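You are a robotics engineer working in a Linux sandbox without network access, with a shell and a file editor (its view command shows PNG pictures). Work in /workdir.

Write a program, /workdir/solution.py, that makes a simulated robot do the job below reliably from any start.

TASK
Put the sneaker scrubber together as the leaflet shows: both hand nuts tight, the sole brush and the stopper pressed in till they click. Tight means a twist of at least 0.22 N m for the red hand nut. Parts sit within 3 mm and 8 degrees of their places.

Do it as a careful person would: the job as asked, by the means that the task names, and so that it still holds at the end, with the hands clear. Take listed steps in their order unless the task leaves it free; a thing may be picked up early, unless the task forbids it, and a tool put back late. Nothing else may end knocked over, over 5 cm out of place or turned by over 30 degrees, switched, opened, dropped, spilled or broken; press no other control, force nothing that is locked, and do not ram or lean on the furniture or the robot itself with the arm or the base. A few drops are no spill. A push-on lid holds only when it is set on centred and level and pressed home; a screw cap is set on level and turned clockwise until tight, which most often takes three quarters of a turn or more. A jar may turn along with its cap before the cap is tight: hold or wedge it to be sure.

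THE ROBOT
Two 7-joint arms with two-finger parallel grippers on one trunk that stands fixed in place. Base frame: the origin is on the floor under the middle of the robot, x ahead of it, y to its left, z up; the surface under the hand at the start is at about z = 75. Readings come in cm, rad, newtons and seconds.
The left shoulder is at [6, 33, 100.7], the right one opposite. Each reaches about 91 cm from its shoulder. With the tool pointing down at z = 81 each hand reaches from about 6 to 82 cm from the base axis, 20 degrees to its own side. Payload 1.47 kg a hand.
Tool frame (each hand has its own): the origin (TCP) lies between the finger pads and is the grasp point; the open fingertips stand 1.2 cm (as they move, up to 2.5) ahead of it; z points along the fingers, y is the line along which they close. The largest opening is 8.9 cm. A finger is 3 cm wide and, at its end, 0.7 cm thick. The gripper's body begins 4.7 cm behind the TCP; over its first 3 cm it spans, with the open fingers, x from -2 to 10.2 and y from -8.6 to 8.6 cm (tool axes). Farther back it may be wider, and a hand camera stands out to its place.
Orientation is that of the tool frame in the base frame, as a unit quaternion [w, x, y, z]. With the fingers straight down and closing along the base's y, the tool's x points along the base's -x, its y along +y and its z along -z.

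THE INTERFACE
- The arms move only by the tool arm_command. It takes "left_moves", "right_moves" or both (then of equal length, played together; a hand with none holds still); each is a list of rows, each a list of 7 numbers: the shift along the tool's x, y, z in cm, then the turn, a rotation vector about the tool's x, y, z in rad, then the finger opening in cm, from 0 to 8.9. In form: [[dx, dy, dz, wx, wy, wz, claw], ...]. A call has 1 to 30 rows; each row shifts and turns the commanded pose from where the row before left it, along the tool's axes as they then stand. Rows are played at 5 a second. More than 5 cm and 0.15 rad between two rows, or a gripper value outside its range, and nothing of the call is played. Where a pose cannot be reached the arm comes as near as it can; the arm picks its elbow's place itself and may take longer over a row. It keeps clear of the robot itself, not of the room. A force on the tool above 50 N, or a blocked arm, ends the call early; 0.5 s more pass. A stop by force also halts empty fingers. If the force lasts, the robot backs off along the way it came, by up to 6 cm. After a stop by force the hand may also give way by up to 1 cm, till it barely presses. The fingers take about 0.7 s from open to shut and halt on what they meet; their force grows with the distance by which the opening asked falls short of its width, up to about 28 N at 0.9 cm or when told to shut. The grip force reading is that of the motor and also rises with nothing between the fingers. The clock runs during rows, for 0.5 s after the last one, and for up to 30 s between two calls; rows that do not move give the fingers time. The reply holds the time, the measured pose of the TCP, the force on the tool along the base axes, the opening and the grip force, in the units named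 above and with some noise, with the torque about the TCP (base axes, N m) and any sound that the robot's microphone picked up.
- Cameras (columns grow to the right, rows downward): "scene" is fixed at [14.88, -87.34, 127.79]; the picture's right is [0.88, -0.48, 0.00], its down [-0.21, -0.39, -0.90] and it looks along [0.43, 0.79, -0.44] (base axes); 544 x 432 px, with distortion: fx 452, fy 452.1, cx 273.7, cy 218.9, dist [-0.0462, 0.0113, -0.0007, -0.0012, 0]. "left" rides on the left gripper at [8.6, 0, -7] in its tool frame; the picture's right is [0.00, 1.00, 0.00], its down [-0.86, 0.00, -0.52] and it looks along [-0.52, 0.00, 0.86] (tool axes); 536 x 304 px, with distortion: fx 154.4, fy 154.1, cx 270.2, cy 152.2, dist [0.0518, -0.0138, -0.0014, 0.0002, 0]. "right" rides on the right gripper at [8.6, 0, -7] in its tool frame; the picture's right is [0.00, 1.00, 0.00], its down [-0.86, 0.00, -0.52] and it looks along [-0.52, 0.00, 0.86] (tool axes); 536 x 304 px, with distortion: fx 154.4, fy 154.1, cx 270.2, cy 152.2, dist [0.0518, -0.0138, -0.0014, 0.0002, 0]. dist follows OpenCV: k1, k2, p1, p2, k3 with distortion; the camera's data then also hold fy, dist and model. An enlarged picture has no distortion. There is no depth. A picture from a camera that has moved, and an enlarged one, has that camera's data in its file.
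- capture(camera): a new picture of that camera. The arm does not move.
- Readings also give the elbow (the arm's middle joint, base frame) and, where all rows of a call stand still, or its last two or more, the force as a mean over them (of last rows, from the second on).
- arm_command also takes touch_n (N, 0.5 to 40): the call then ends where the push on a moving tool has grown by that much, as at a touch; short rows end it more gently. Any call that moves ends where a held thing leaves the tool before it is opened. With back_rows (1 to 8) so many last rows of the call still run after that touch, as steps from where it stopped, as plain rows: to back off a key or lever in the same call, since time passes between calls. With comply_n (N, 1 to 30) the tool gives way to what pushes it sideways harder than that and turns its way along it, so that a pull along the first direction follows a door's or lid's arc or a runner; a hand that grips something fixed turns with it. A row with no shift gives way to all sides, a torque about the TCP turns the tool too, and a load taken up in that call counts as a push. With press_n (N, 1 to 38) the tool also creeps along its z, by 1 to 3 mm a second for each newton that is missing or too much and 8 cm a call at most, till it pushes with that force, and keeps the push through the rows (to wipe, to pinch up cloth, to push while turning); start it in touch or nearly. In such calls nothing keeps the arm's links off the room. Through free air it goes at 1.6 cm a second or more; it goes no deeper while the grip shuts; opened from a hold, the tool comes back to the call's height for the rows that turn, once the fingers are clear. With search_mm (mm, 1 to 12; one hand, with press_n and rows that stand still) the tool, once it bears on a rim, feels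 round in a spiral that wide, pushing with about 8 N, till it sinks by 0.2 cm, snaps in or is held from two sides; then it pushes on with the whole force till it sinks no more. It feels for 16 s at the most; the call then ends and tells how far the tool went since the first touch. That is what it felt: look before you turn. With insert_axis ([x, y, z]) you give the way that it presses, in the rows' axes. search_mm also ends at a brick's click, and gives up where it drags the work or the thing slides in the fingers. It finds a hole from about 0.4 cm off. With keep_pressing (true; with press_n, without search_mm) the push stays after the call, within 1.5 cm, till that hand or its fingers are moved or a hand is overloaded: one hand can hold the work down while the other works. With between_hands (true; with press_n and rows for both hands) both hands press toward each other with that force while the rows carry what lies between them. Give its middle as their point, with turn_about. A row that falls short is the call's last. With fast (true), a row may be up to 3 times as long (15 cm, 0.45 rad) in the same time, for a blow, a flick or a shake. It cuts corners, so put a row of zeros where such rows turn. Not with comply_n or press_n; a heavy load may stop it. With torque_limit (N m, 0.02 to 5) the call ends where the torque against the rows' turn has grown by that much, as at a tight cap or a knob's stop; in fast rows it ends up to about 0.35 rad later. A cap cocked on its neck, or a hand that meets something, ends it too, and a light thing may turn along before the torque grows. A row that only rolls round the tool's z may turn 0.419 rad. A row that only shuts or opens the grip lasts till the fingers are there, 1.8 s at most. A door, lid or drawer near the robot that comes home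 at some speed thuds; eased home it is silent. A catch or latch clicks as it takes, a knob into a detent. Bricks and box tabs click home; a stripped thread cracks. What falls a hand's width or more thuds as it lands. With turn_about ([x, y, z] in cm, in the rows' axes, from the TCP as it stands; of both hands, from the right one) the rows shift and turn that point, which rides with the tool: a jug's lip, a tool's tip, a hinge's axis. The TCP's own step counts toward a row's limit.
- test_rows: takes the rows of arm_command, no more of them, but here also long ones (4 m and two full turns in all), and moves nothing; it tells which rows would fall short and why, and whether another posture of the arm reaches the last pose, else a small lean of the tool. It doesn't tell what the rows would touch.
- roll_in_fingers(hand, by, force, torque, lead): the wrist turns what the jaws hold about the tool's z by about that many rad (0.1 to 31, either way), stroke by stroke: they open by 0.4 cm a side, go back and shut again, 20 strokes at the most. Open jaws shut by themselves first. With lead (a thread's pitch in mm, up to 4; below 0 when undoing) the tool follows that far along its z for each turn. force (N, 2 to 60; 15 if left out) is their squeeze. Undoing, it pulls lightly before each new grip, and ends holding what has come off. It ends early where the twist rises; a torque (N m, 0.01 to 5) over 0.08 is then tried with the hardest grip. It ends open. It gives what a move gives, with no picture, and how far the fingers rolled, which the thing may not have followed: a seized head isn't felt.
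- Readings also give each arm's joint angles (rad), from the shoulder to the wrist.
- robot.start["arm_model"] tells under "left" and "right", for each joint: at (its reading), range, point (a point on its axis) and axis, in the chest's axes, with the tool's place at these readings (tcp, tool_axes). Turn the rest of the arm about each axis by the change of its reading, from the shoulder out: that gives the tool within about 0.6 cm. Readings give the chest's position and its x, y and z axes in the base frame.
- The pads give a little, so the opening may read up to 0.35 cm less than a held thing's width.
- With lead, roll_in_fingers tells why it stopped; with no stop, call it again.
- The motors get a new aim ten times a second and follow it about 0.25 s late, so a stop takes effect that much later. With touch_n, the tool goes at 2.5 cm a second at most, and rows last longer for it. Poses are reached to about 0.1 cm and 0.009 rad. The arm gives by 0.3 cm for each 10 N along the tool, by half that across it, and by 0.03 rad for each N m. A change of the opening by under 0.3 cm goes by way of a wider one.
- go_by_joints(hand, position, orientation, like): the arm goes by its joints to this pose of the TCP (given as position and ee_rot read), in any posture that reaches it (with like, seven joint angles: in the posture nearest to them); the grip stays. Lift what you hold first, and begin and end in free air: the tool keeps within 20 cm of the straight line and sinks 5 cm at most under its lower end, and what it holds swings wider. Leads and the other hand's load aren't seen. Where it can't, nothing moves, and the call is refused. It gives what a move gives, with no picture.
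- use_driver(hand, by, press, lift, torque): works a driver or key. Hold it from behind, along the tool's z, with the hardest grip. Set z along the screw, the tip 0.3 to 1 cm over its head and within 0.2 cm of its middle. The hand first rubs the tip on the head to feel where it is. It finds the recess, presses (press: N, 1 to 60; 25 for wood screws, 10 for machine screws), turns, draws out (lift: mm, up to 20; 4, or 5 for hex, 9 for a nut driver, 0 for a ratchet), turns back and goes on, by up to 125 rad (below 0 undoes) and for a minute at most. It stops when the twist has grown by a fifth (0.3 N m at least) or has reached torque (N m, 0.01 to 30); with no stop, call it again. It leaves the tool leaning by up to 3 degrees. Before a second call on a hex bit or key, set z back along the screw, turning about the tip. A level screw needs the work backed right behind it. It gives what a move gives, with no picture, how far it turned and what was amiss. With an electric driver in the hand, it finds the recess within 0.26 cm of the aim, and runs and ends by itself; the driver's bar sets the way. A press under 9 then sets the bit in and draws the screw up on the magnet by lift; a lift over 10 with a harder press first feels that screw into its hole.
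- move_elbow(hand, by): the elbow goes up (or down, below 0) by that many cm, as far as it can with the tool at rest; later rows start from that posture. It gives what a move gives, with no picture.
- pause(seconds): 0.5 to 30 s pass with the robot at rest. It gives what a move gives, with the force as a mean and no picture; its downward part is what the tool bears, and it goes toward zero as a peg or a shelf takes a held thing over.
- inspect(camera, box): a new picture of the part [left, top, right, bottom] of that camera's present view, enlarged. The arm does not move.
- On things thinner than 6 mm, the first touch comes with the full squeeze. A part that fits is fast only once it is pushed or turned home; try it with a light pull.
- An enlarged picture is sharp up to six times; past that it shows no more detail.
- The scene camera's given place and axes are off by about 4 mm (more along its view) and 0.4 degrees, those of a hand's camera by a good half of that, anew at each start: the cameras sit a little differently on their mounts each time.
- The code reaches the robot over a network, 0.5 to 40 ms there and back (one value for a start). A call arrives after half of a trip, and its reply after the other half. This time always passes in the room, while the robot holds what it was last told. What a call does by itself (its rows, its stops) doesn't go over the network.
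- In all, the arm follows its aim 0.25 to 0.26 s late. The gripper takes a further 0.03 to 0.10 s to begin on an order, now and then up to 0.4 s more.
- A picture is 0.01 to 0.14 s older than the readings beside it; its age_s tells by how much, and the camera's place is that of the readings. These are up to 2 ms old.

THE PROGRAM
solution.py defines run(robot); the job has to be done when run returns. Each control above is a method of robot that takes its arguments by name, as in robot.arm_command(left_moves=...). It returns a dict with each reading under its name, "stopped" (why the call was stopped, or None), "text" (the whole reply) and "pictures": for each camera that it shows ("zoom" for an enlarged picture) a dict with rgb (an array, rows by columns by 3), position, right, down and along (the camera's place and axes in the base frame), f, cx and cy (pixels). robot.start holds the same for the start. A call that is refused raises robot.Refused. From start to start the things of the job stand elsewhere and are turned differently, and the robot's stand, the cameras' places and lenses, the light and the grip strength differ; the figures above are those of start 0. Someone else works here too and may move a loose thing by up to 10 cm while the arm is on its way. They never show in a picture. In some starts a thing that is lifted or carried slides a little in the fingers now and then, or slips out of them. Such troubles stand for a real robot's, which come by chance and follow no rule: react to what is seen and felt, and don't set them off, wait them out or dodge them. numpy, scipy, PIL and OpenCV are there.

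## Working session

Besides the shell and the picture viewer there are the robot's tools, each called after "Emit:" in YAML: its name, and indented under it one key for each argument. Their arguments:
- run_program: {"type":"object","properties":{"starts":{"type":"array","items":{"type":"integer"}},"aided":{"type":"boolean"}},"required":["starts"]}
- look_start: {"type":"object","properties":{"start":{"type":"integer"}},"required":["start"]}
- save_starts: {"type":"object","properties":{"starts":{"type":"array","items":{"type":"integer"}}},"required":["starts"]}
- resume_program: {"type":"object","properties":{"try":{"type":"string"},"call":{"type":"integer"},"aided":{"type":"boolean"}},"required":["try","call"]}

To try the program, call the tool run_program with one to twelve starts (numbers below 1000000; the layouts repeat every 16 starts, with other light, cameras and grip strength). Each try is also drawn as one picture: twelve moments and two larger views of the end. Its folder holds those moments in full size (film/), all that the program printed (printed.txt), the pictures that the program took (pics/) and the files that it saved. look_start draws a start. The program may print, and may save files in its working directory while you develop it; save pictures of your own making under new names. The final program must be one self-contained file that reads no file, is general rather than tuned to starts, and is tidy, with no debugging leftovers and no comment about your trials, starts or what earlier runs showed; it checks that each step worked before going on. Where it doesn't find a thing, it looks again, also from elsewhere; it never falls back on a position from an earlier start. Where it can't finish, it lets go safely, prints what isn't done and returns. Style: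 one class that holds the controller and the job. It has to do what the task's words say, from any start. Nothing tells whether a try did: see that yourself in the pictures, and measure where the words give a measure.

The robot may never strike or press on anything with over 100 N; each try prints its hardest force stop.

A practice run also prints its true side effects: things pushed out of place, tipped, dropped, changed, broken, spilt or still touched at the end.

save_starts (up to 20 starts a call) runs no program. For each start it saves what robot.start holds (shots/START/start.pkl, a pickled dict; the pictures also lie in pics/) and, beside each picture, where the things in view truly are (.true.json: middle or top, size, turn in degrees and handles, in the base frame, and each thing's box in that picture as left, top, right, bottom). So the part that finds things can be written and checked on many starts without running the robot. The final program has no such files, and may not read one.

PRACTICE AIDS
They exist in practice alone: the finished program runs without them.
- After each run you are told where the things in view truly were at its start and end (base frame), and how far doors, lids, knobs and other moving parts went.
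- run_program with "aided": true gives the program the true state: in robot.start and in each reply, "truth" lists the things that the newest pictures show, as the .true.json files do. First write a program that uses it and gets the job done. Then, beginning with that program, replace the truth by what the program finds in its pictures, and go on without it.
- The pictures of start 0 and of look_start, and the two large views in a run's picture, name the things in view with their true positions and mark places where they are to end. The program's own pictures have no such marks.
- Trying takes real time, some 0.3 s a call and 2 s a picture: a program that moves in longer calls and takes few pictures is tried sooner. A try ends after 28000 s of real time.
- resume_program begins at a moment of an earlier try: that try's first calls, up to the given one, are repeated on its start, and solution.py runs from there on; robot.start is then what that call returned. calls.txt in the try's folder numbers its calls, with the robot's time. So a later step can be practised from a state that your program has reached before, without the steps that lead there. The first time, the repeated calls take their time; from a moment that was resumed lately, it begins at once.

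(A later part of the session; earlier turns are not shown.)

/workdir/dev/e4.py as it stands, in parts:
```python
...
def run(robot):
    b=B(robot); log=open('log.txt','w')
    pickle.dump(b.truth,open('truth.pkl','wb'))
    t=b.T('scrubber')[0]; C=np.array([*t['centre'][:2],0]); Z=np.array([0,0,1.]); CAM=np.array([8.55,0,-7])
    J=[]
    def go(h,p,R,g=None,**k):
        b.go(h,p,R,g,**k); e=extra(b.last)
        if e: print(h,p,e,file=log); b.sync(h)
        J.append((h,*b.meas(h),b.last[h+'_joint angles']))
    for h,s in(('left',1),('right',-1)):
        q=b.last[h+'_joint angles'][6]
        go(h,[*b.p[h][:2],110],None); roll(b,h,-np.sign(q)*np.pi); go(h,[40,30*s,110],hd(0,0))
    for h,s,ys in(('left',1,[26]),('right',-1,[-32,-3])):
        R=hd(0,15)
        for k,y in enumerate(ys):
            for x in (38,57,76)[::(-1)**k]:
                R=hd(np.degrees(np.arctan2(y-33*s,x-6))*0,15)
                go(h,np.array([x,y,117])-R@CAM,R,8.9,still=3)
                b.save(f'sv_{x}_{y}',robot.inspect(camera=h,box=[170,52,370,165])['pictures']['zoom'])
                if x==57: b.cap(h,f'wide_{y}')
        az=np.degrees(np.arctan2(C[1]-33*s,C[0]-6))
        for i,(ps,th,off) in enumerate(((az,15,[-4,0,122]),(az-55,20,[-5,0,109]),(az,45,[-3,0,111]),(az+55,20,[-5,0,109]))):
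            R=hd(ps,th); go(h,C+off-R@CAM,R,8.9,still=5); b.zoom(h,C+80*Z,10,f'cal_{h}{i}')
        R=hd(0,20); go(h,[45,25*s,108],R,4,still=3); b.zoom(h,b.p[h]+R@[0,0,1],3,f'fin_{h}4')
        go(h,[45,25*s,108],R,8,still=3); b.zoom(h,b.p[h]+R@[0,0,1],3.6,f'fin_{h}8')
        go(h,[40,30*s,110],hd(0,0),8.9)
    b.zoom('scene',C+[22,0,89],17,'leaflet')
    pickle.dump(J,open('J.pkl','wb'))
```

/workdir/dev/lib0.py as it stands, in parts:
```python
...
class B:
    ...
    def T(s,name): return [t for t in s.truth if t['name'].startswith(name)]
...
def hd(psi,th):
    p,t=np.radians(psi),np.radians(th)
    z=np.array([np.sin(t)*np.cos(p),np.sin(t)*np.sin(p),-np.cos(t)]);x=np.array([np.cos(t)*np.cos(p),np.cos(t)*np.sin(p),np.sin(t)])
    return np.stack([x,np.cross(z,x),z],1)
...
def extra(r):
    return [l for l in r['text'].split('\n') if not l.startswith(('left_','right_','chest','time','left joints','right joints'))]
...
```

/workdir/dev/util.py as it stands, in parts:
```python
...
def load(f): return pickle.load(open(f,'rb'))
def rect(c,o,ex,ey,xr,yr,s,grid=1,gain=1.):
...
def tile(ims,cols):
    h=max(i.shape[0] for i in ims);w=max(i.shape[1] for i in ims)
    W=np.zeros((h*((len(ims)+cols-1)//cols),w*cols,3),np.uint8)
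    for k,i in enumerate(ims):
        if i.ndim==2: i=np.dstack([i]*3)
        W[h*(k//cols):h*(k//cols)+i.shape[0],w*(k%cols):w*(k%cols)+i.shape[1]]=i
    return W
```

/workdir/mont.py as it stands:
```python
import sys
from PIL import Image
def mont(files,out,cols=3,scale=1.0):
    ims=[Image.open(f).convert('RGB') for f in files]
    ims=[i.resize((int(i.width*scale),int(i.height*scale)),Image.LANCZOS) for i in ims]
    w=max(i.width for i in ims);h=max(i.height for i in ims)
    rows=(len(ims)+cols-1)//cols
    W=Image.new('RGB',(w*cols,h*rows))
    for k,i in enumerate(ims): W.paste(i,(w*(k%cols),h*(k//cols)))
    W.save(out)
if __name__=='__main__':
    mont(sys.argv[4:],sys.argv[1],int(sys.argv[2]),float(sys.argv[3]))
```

View /workdir/m1.png

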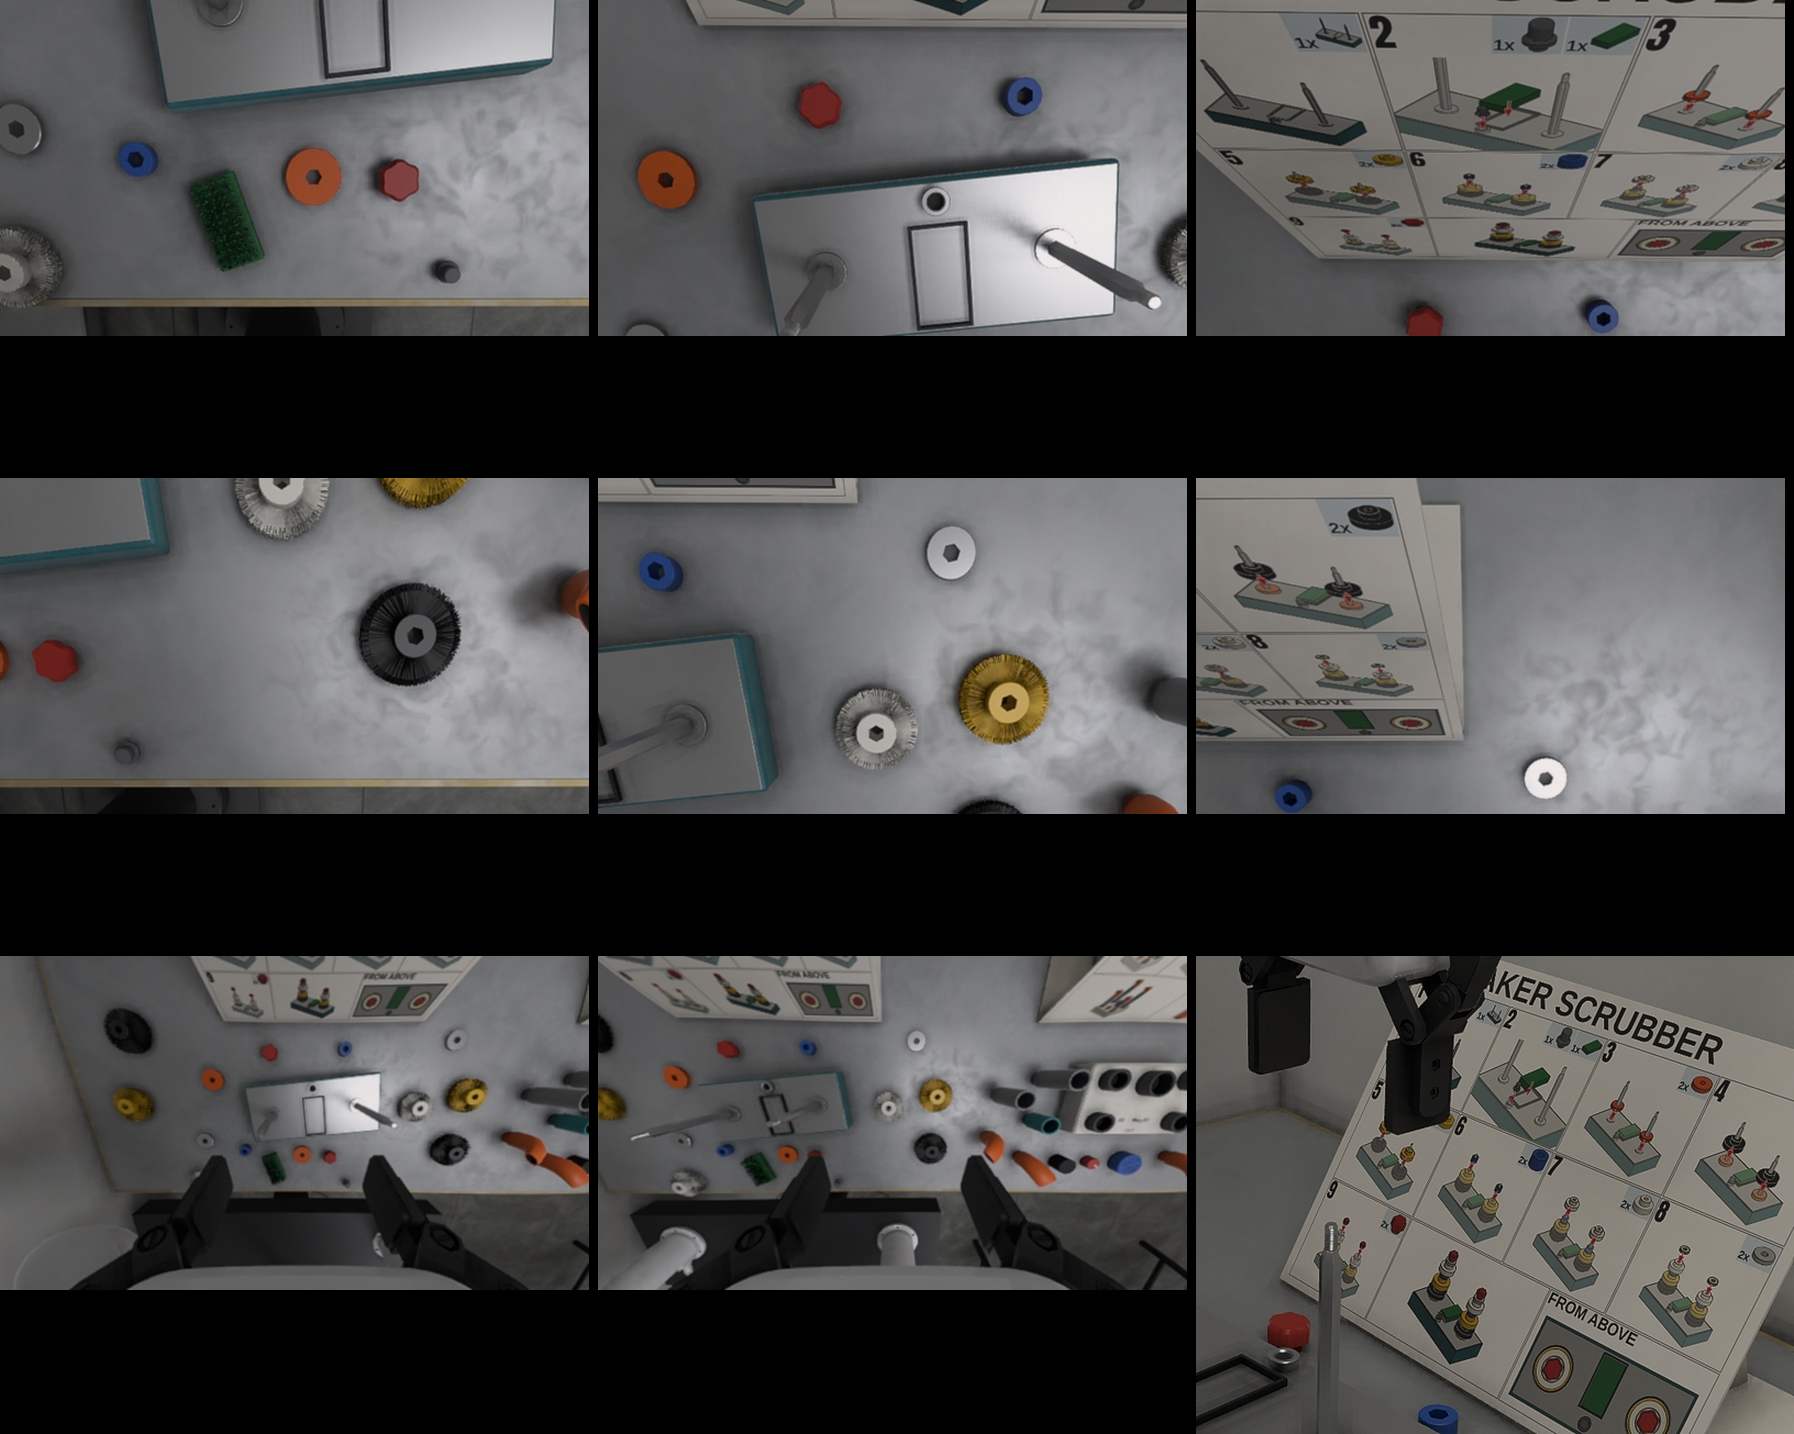

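```bash
cd /workdir && cat > dev/kin.py <<'E'
from dev.util import *
def fk(m,q):
    R=np.eye(3);t=np.array([0,0,100.7]);ax=[];pt=[]
    for a,p,d in zip(np.array(m['axis']),np.array(m['point']),np.array(q)-m['at']):
        ax.append(R@a);pt.append(R@p+t)
        r=Rot.from_rotvec(a*d).as_matrix(); t=t+R@(p-r@p); R=R@r
    return R@m['tcp']+t,R@np.array(m['tool_axes']).T,np.array(ax),np.array(pt)
def follow(m,q,p1,R1,n=60,k=0,q0=None,W=np.ones(7)):
    q=np.array(q,float);p0,R0,_,_=fk(m,q);rv=Rot.from_matrix(R0.T@R1).as_rotvec()
    for i in list(range(1,n+1))+[n]*3:
        p,R,ax,pt=fk(m,q);J=np.vstack([np.cross(ax,p-pt).T/100,ax.T])
        e=np.r_[(p0+(p1-p0)*i/n-p)/100,Rot.from_matrix(R0@Rot.from_rotvec(rv*i/n).as_matrix()@R.T).as_rotvec()]
        Ji=W[:,None]*np.linalg.pinv(J*W);q+=Ji@e
        if k: q+=k*(np.eye(7)-Ji@J)@(q0-q)
    return q
E
cat > t.py <<'E'
from dev.kin import *
for s in (0,):
    m=load(f'shots/{s}/start.pkl')['arm_model']['right']
    J=[j for j in load(f'runs/006_start{s}/J.pkl') if j[0]=='right']
    for a,b in zip(J,J[1:]):
        q=follow(m,a[3],b[1],b[2]); print(np.round(q-b[3],2), np.round(fk(m,b[3])[0]-b[1],2), np.round(fk(m,q)[3][3]-fk(m,b[3])[3][3],1))
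ims=[]
from lay import truth
for s in range(16):
    st=load(f'shots/{s}/start.pkl'); print(s,st['left_joint angles'],st['right_joint angles'][::2],st['left_elbow'])
    a=rect(st['pictures']['left'],[0,0,75],[0,-1,0],[-1,0,0],(-65,-10),(-100,-20),3.3,10,1.3)
    b=rect(st['pictures']['right'],[0,0,75],[0,-1,0],[-1,0,0],(-10,70),(-100,-20),3.3,10,1.3)
    ims.append(np.hstack([a,b]))
cv2.imwrite('m1.png',tile(ims,4))
E
python3 t.py
```

```text
[-0.26 -0.    0.2   0.    0.09  0.   -0.09] [0.02 0.03 0.03] [-0.3  3.1 -0. ]
[ 0. -0. -0.  0. -0. -0.  0.] [ 0.02 -0.04 -0.02] [-0.  -0.1 -0.1]
[ 0.01 -0.   -0.01  0.   -0.   -0.    0.  ] [-0.01 -0.05 -0.06] [-0.  -0.1 -0. ]
[ 0.   -0.   -0.01  0.    0.   -0.   -0.  ] [-0.01  0.07 -0.05] [-0.  0.  0.]
[ 0.01  0.   -0.01 -0.    0.01  0.   -0.  ] [ 0.06 -0.1   0.03] [-0.   0.1 -0. ]
[ 0.01 -0.   -0.01  0.   -0.    0.    0.  ] [0.01 0.1  0.07] [ 0. -0.  0.]
[-0.04 -0.    0.03 -0.    0.01 -0.   -0.01] [ 0.02 -0.03 -0.03] [-0.3  0.2 -0. ]
[ 0.03 -0.   -0.03  0.    0.01 -0.   -0.  ] [0.01 0.01 0.02] [-0.1  0.1  0. ]
[-0.04 -0.    0.06 -0.   -0.02  0.    0.01] [ 0.02 -0.04  0.03] [ 0.3 -0.3  0. ]
[-0. -0.  0.  0. -0. -0.  0.] [-0.    0.04  0.03] [ 0. -0.  0.]
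[ 0.02 -0.   -0.02 -0.    0.01  0.   -0.01] [-0.02 -0.05 -0.09] [-0.1  0.2  0. ]
[-0.02 -0.    0.01  0.    0.01  0.   -0.01] [ 0.02  0.01 -0.03] [-0.1  0.3 -0.1]
[ 0. -0.  0.  0.  0. -0. -0.] [ 0.02 -0.01 -0.03] [-0.1  0.  -0. ]
[-0.01  0.    0.   -0.    0.    0.   -0.  ] [ 0.02 -0.03  0.03] [0.  0.1 0. ]
0 [-0.944, -0.403, 0.742, 2.197, 0.283, 1.262, 2.808] [0.471, 0.072, 0.005, -2.599] [4.19, 24.47, 129.09]
1 [0.689, -0.459, -0.445, 2.187, -0.195, 1.377, -2.819] [0.056, 0.45, -0.056, -2.623] [0.89, 40.1, 128.98]
2 [-1.019, -0.885, 0.667, 2.159, 0.506, 1.726, 2.67] [0.766, -0.098, -0.024, -2.466] [-1.69, 14.05, 122.51]
3 [0.34, -0.457, -0.072, 2.122, -0.031, 1.475, -2.861] [0.792, -0.129, -0.035, -2.466] [-1.78, 35.88, 129.13]
4 [0.581, -0.625, -0.307, 2.217, -0.178, 1.527, -2.805] [0.428, 0.234, -0.021, -2.48] [-4.05, 41.76, 127.21]
5 [0.393, -0.443, -0.099, 2.176, -0.044, 1.405, -2.833] [0.136, 0.389, -0.042, -2.609] [-0.8, 36.47, 129.22]
6 [-1.412, -0.384, 1.093, 1.981, 0.347, 1.358, 2.712] [0.763, -0.089, -0.021, -2.461] [9.39, 23.69, 129.04]
7 [0.332, -0.468, -0.066, 2.253, -0.031, 1.356, -2.864] [0.822, -0.157, -0.04, -2.468] [-1.98, 36.1, 129.28]
8 [-0.204, -0.03, 0.051, 1.792, 0.002, 1.379, 2.986] [0.436, 0.234, -0.023, -2.47] [9.98, 33.67, 130.09]
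9 [0.426, -0.279, -0.25, 2.173, -0.072, 1.241, -2.934] [0.473, 0.134, -0.005, -2.534] [3.68, 35.52, 130.41]
10 [-0.977, -0.56, 0.822, 2.178, 0.407, 1.382, 2.822] [0.635, 0.04, 0.005, -2.464] [2.05, 20.65, 127.49]
11 [-1.059, -0.265, 0.84, 1.96, 0.201, 1.367, 2.862] [0.045, 0.538, -0.147, -2.552] [7.39, 27.5, 129.73]
12 [-1.094, -0.466, 0.764, 1.906, 0.318, 1.583, 2.758] [0.661, 0.023, 0.003, -2.459] [4.9, 22.98, 128.84]
13 [0.391, -0.431, -0.093, 2.155, -0.038, 1.415, -2.827] [0.621, 0.068, 0.012, -2.456] [-0.61, 36.12, 129.69]
14 [0.34, -0.496, -0.091, 2.173, -0.044, 1.463, -2.876] [0.644, 0.024, 0.005, -2.473] [-2.33, 36.42, 129.21]
15 [-0.906, -0.257, 0.735, 1.965, 0.175, 1.37, 2.92] [0.529, -0.002, 0.0, -2.615] [6.34, 28.08, 129.97]
```

View /workdir/m1.png

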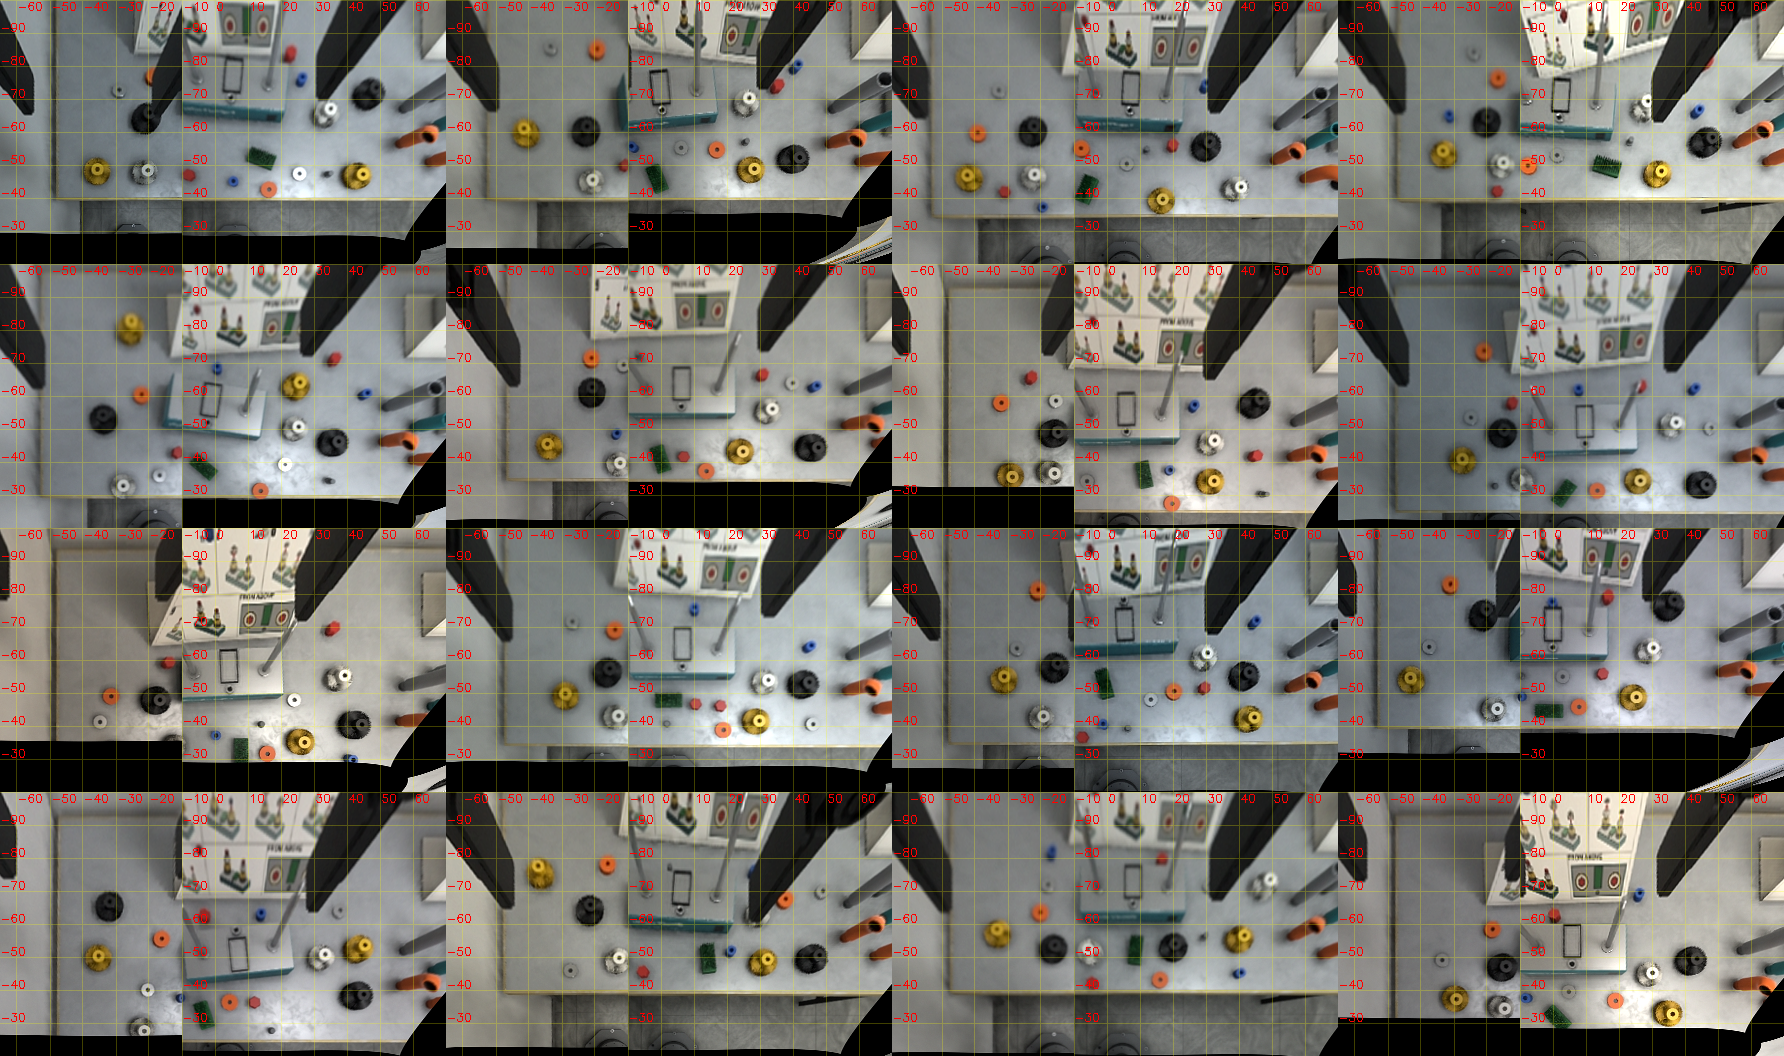

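```bash
cd /workdir && cat > t.py <<'E'
from dev.kin import *
for h,s in(('left',1),('right',-1)):
    m=load(f'shots/7/start.pkl')['arm_model'][h]
    for j3 in (0,.3,.5):
        q=np.array([-j3*.8,-.55,j3,2.1,0,1.5,0]); q=follow(m,q,np.array([37,31*s,111.]),hd(0,0)); p,R,ax,pt=fk(m,q); print(h,q,pt[3],ax[3],pt[4])
E
python3 t.py
python3 - <<'E'
s=open('/workdir/dev/e4.py').read()
a=s.index("        q=b.last[h+'_joint"); b=s.index("    for h,s,ys")
s=s[:a]+"""        go(h,[*b.p[h][:2],111],None); home(h,s)
"""+s[b:]
s=s.replace("    J=[]\n","""    J=[]
    def home(h,s):
        t=b.last['time']
        b.last=robot.go_by_joints(hand=h,position=[37,31*s,111],orientation=[0,1,0,0],like=[-.3,-.6,.3,2.1,.15,1.55,0]); b.p[h]=np.array([37,31*s,111.]); b.R[h]=hd(0,0)
        print('home',h,round(b.last['time']-t,1),b.last[h+'_joint angles'],b.last[h+'_position'],extra(b.last),file=log)
""").replace("go(h,[40,30*s,110],hd(0,0),8.9)","home(h,s)")
s=s.replace("for x in (38,57,76)","for x in (38,56,74)").replace("[26]","[30]").replace("[-32,-3]","[-32,-2]")
open('/workdir/dev/e4.py','w').write(s.replace("x==57","x==56"))
E
cat dev/lib0.py dev/e4.py > solution.py
```

```text
left [ 0.014 -0.552  0.035  2.136  0.019  1.557  0.043] [ -4.906  32.961 128.397] [0.044 0.999 0.019] [ 29.407  31.323 135.68 ]
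left [-0.232 -0.568  0.204  2.135  0.109  1.565 -0.06 ] [ -4.868  29.34  128.169] [-0.059  0.992  0.109] [ 29.413  30.54  135.68 ]
left [-0.384 -0.589  0.306  2.132  0.168  1.577 -0.127] [ -4.633  26.99  127.845] [-0.126  0.978  0.167] [ 29.461  30.031 135.68 ]
right [ 0.014 -0.552  0.035  2.136  0.018  1.557  0.043] [ -4.909 -32.964 128.397] [-0.044  0.999 -0.019] [ 29.398 -31.329 135.681]
right [-0.232 -0.568  0.204  2.135  0.109  1.565 -0.06 ] [ -4.872 -29.344 128.17 ] [ 0.059  0.992 -0.109] [ 29.405 -30.545 135.681]
right [-0.384 -0.589  0.306  2.132  0.168  1.576 -0.127] [ -4.637 -26.993 127.846] [ 0.126  0.978 -0.167] [ 29.453 -30.036 135.681]
```

Emit:
run_program:
  starts: [7,0]
  aided: true

```text
start 7: the program ran to its end; ended at 65 s after 52 calls; force stops 0; side effects: none; picture: runs/007_start7/film.png
truly, at the start (base frame, cm): scrubber base middle [48.5, -9.2, 85.0], turned -88.0 degrees; orange splash ring middle [31.5, -13.0, 75.5], turned 36.0 degrees; orange splash ring middle [72.6, 21.2, 75.5], turned 116.0 degrees; black brush middle [48.1, 15.7, 76.6], turned -92.0 degrees; black brush middle [33.2, -43.7, 76.6], turned 132.0 degrees; yellow brush middle [34.3, -24.9, 76.6], turned -57.0 degrees; yellow brush middle [40.0, 27.4, 76.6], turned -96.0 degrees; blue spacer middle [61.6, -7.3, 75.9], turned -19.0 degrees; blue spacer middle [61.9, -41.8, 75.9], turned 21.0 degrees; white brush middle [34.4, 9.7, 76.6], turned -83.0 degrees; white brush middle [50.9, -35.1, 76.6], turned 163.0 degrees; steel clamp ring middle [50.4, -47.1, 75.4], turned -94.0 degrees; steel clamp ring middle [53.0, 25.0, 75.4], turned -112.0 degrees; red hand nut middle [56.7, 13.0, 76.2], turned -45.0 degrees; red hand nut middle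 [62.4, -25.6, 76.2], turned -77.0 degrees; green sole brush middle [30.7, -3.1, 76.5], turned 54.0 degrees
truly, at the end (base frame, cm): scrubber base middle [48.5, -9.2, 85.0], turned -88.0 degrees; orange splash ring middle [31.5, -13.0, 75.5], turned 36.0 degrees; orange splash ring middle [72.6, 21.2, 75.5], turned 116.0 degrees; black brush middle [48.1, 15.7, 76.6], turned -92.0 degrees; black brush middle [33.2, -43.7, 76.6], turned 132.0 degrees; yellow brush middle [34.3, -24.9, 76.6], turned -57.0 degrees; yellow brush middle [40.0, 27.4, 76.6], turned -96.0 degrees; blue spacer middle [61.6, -7.3, 75.9], turned -19.0 degrees; blue spacer middle [61.9, -41.8, 75.9], turned 21.0 degrees; white brush middle [34.4, 9.7, 76.6], turned -83.0 degrees; white brush middle [50.9, -35.1, 76.6], turned 163.0 degrees; steel clamp ring middle [50.4, -47.1, 75.4], turned -94.0 degrees; steel clamp ring middle [53.0, 25.0, 75.4], turned -112.0 degrees; red hand nut middle [56.7, 13.0, 76.2], turned -45.0 degrees; red hand nut middle [62.4, -25.6, 76.2], turned -77.0 degrees; green sole brush middle [30.7, -3.1, 76.5], turned 54.0 degrees

start 0: the program ran to its end; ended at 65 s after 52 calls; force stops 0; side effects: none; picture: runs/007_start0/film.png
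truly, at the start (base frame, cm): scrubber base middle [69.9, -5.7, 85.0], turned -95.0 degrees; orange splash ring middle [42.6, -16.0, 75.5], turned 163.0 degrees; orange splash ring middle [76.4, 18.5, 75.5], turned -110.0 degrees; black brush middle [63.4, 21.0, 76.6], turned -91.0 degrees; black brush middle [70.4, -45.1, 76.6], turned -89.0 degrees; yellow brush middle [46.5, -41.5, 76.6], turned 170.0 degrees; yellow brush middle [47.7, 35.5, 76.6], turned -61.0 degrees; blue spacer middle [44.9, -5.6, 75.9], turned -98.0 degrees; blue spacer middle [74.8, -25.4, 75.9], turned -158.0 degrees; white brush middle [47.4, 21.6, 76.6], turned -160.0 degrees; white brush middle [64.6, -32.5, 76.6], turned -94.0 degrees; steel clamp ring middle [47.4, -25.0, 75.4], turned -125.0 degrees; steel clamp ring middle [72.3, 28.8, 75.4], turned -160.0 degrees; red hand nut middle [46.7, 7.2, 76.2], turned 43.0 degrees; red hand nut middle [81.6, -22.0, 76.2], turned 17.0 degrees; green sole brush middle [51.6, -13.7, 76.5], turned -21.0 degrees
truly, at the end (base frame, cm): scrubber base middle [69.9, -5.7, 85.0], turned -95.0 degrees; orange splash ring middle [42.6, -16.0, 75.5], turned 163.0 degrees; orange splash ring middle [76.4, 18.5, 75.5], turned -110.0 degrees; black brush middle [63.4, 21.0, 76.6], turned -91.0 degrees; black brush middle [70.4, -45.1, 76.6], turned -89.0 degrees; yellow brush middle [46.5, -41.5, 76.6], turned 170.0 degrees; yellow brush middle [47.7, 35.5, 76.6], turned -61.0 degrees; blue spacer middle [44.9, -5.6, 75.9], turned -98.0 degrees; blue spacer middle [74.8, -25.4, 75.9], turned -158.0 degrees; white brush middle [47.4, 21.6, 76.6], turned -160.0 degrees; white brush middle [64.6, -32.5, 76.6], turned -94.0 degrees; steel clamp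 ring middle [47.4, -25.0, 75.4], turned -125.0 degrees; steel clamp ring middle [72.3, 28.8, 75.4], turned -160.0 degrees; red hand nut middle [46.7, 7.2, 76.2], turned 43.0 degrees; red hand nut middle [81.6, -22.0, 76.2], turned 17.0 degrees; green sole brush middle [51.6, -13.7, 76.5], turned -21.0 degrees
STOP stopped in row 11 (left hand): the arm was blocked; the commanded pose is now the measured one
```

```bash
cd /workdir; cat runs/007*/log.txt | cut -c1-250 | head -20
```

```text
home left 4.0 [-0.255, -0.571, 0.218, 2.135, 0.119, 1.566, -0.068] [36.99, 30.98, 111.03] []
home right 3.5 [-0.276, -0.578, 0.234, 2.138, 0.127, 1.566, -0.079] [36.96, -30.97, 110.96] []
left [45, 25, 108] ['the left forearm leant on something, up to 28 N', 'stops so far: 1', 'stopped in row 11 (left hand): the arm was blocked; the commanded pose is now the measured one']
left [45, 25, 108] ['stops so far: 1']
home left 1.5 [-0.276, -0.574, 0.234, 2.136, 0.126, 1.566, -0.082] [37.03, 31.02, 111.01] ['stops so far: 1']
right [ 31.55 -32.   108.03] ['stops so far: 1']
right [ 49.55 -32.   108.03] ['stops so far: 1']
right [ 67.55 -32.   108.03] ['stops so far: 1']
right [ 67.55  -2.   108.03] ['stops so far: 1']
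right [ 49.55  -2.   108.03] ['stops so far: 1']
right [ 31.55  -2.   108.03] ['stops so far: 1']
right [ 59.97  -8.23 113.03] ['stops so far: 1']
right [60.11 -2.72 99.5 ] ['stops so far: 1']
right [ 65.89  -6.13 100.  ] ['stops so far: 1']
right [ 63.74 -11.22  99.5 ] ['stops so far: 1']
right [45, -25, 108] ['stops so far: 1']
right [45, -25, 108] ['stops so far: 1']
home right 1.3 [-0.274, -0.576, 0.232, 2.136, 0.126, 1.566, -0.079] [37.02, -31.04, 111.04] ['stops so far: 1']
home left 3.8 [-0.291, -0.579, 0.243, 2.138, 0.134, 1.566, -0.091] [36.96, 31.02, 110.97] []
home right 3.4 [-0.276, -0.572, 0.232, 2.133, 0.126, 1.569, -0.08] [36.99, -31.04, 111.02] []
```

```bash
cd /workdir && cat > t.py <<'E'
from dev.kin import *
for r,s in (('007',0),('006',7),('006',14),('006',4)):
    m=load(f'shots/{s}/start.pkl')['arm_model']['left']
    J=[j for j in load(f'runs/{r}_start{s}/J.pkl') if j[0]=='left']
    for j in (J[3:] if s==0 else J):
        p,R,ax,pt=fk(m,j[3])
        if s==0 or pt[3][1]>40: print(s,j[1],j[3],'elbow',pt[3],ax[3],'W',pt[4])
E
python3 t.py; python3 mont.py m1.png 3 1.1 runs/007_start0/film/$(ls runs/007_start0/film | sed -n 6p) runs/007_start0/cal_left[0123].png runs/007_start0/fin_left*.png runs/007_start0/wide_30.png runs/007_start7/sv_56_30.png
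```

```text
0 [ 67.54  30.01 107.95] [-0.255, 0.288, 0.375, 1.456, -0.143, 1.161, 0.136] elbow [ 19.067  34.421 127.405] [ 0.105  0.989 -0.104] W [ 53.928  30.967 129.791]
0 [ 60.5   -2.38 113.01] [0.213, 0.511, 0.602, 1.033, -0.332, 1.412, 0.185] elbow [ 23.063  26.269 124.141] [ 0.657  0.701 -0.277] W [ 49.462   5.817 134.992]
0 [64.55 -0.08 99.52] [-0.086, 0.709, 0.798, 1.236, -0.215, 1.166, -0.913] elbow [ 28.097  31.133 120.553] [ 0.482  0.742 -0.466] W [ 57.708  12.271 121.104]
0 [65.97 -5.18 99.98] [0.297, 0.407, 0.272, 1.791, -0.442, 0.183, 0.36] elbow [ 21.116  26.901 125.605] [ 0.518  0.849 -0.106] W [ 48.085   8.782 112.292]
0 [59.67 -7.95 99.48] [0.731, 0.618, 0.037, 1.166, -0.361, 1.239, 1.269] elbow [ 21.691  18.671 121.542] [ 0.69   0.724 -0.021] W [ 47.119  -5.542 121.882]
0 [ 46.31  22.18 106.99] [0.379, -0.469, -0.049, 2.302, -0.178, 0.986, 0.429] elbow [ -1.864  36.412 129.204] [ 0.329  0.944 -0.022] W [ 31.257  24.838 127.794]
0 [ 44.96  25.01 108.03] [0.372, -0.545, -0.099, 2.327, -0.169, 1.031, 0.34] elbow [ -3.801  37.384 128.461] [ 0.283  0.958 -0.051] W [ 29.876  27.451 128.781]
4 [ 36.2   28.9  110.07] [0.583, -0.618, -0.304, 2.178, -0.175, 1.559, -2.806] elbow [ -3.898  41.409 127.482] [ 0.322  0.931 -0.173] W [ 28.972  31.409 134.737]
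4 [ 34.83  29.02 110.1 ] [0.59, -0.658, -0.293, 2.201, -0.187, 1.585, -3.007] elbow [ -4.74   42.015 126.956] [ 0.343  0.923 -0.177] W [ 27.807  31.433 134.815]
4 [ 34.74  29.04 110.02] [0.653, -0.675, -0.326, 2.206, -0.223, 1.592, -3.046] elbow [ -4.436  43.099 126.682] [ 0.377  0.904 -0.2  ] W [ 27.71   31.484 134.73 ]
4 [ 34.85  29.24 110.01] [0.656, -0.674, -0.333, 2.204, -0.229, 1.593, -3.046] elbow [ -4.372  43.148 126.689] [ 0.374  0.905 -0.204] W [ 27.821  31.654 134.726]
4 [ 34.98  29.47 109.99] [0.66, -0.67, -0.34, 2.203, -0.236, 1.592, -3.042] elbow [ -4.235  43.159 126.739] [ 0.371  0.905 -0.207] W [ 28.016  31.73  134.633]
4 [ 35.2   29.28 109.98] [0.66, -0.656, -0.34, 2.192, -0.225, 1.592, -2.983] elbow [ -3.946  42.935 126.936] [ 0.369  0.907 -0.203] W [ 28.34   31.543 134.744]
```

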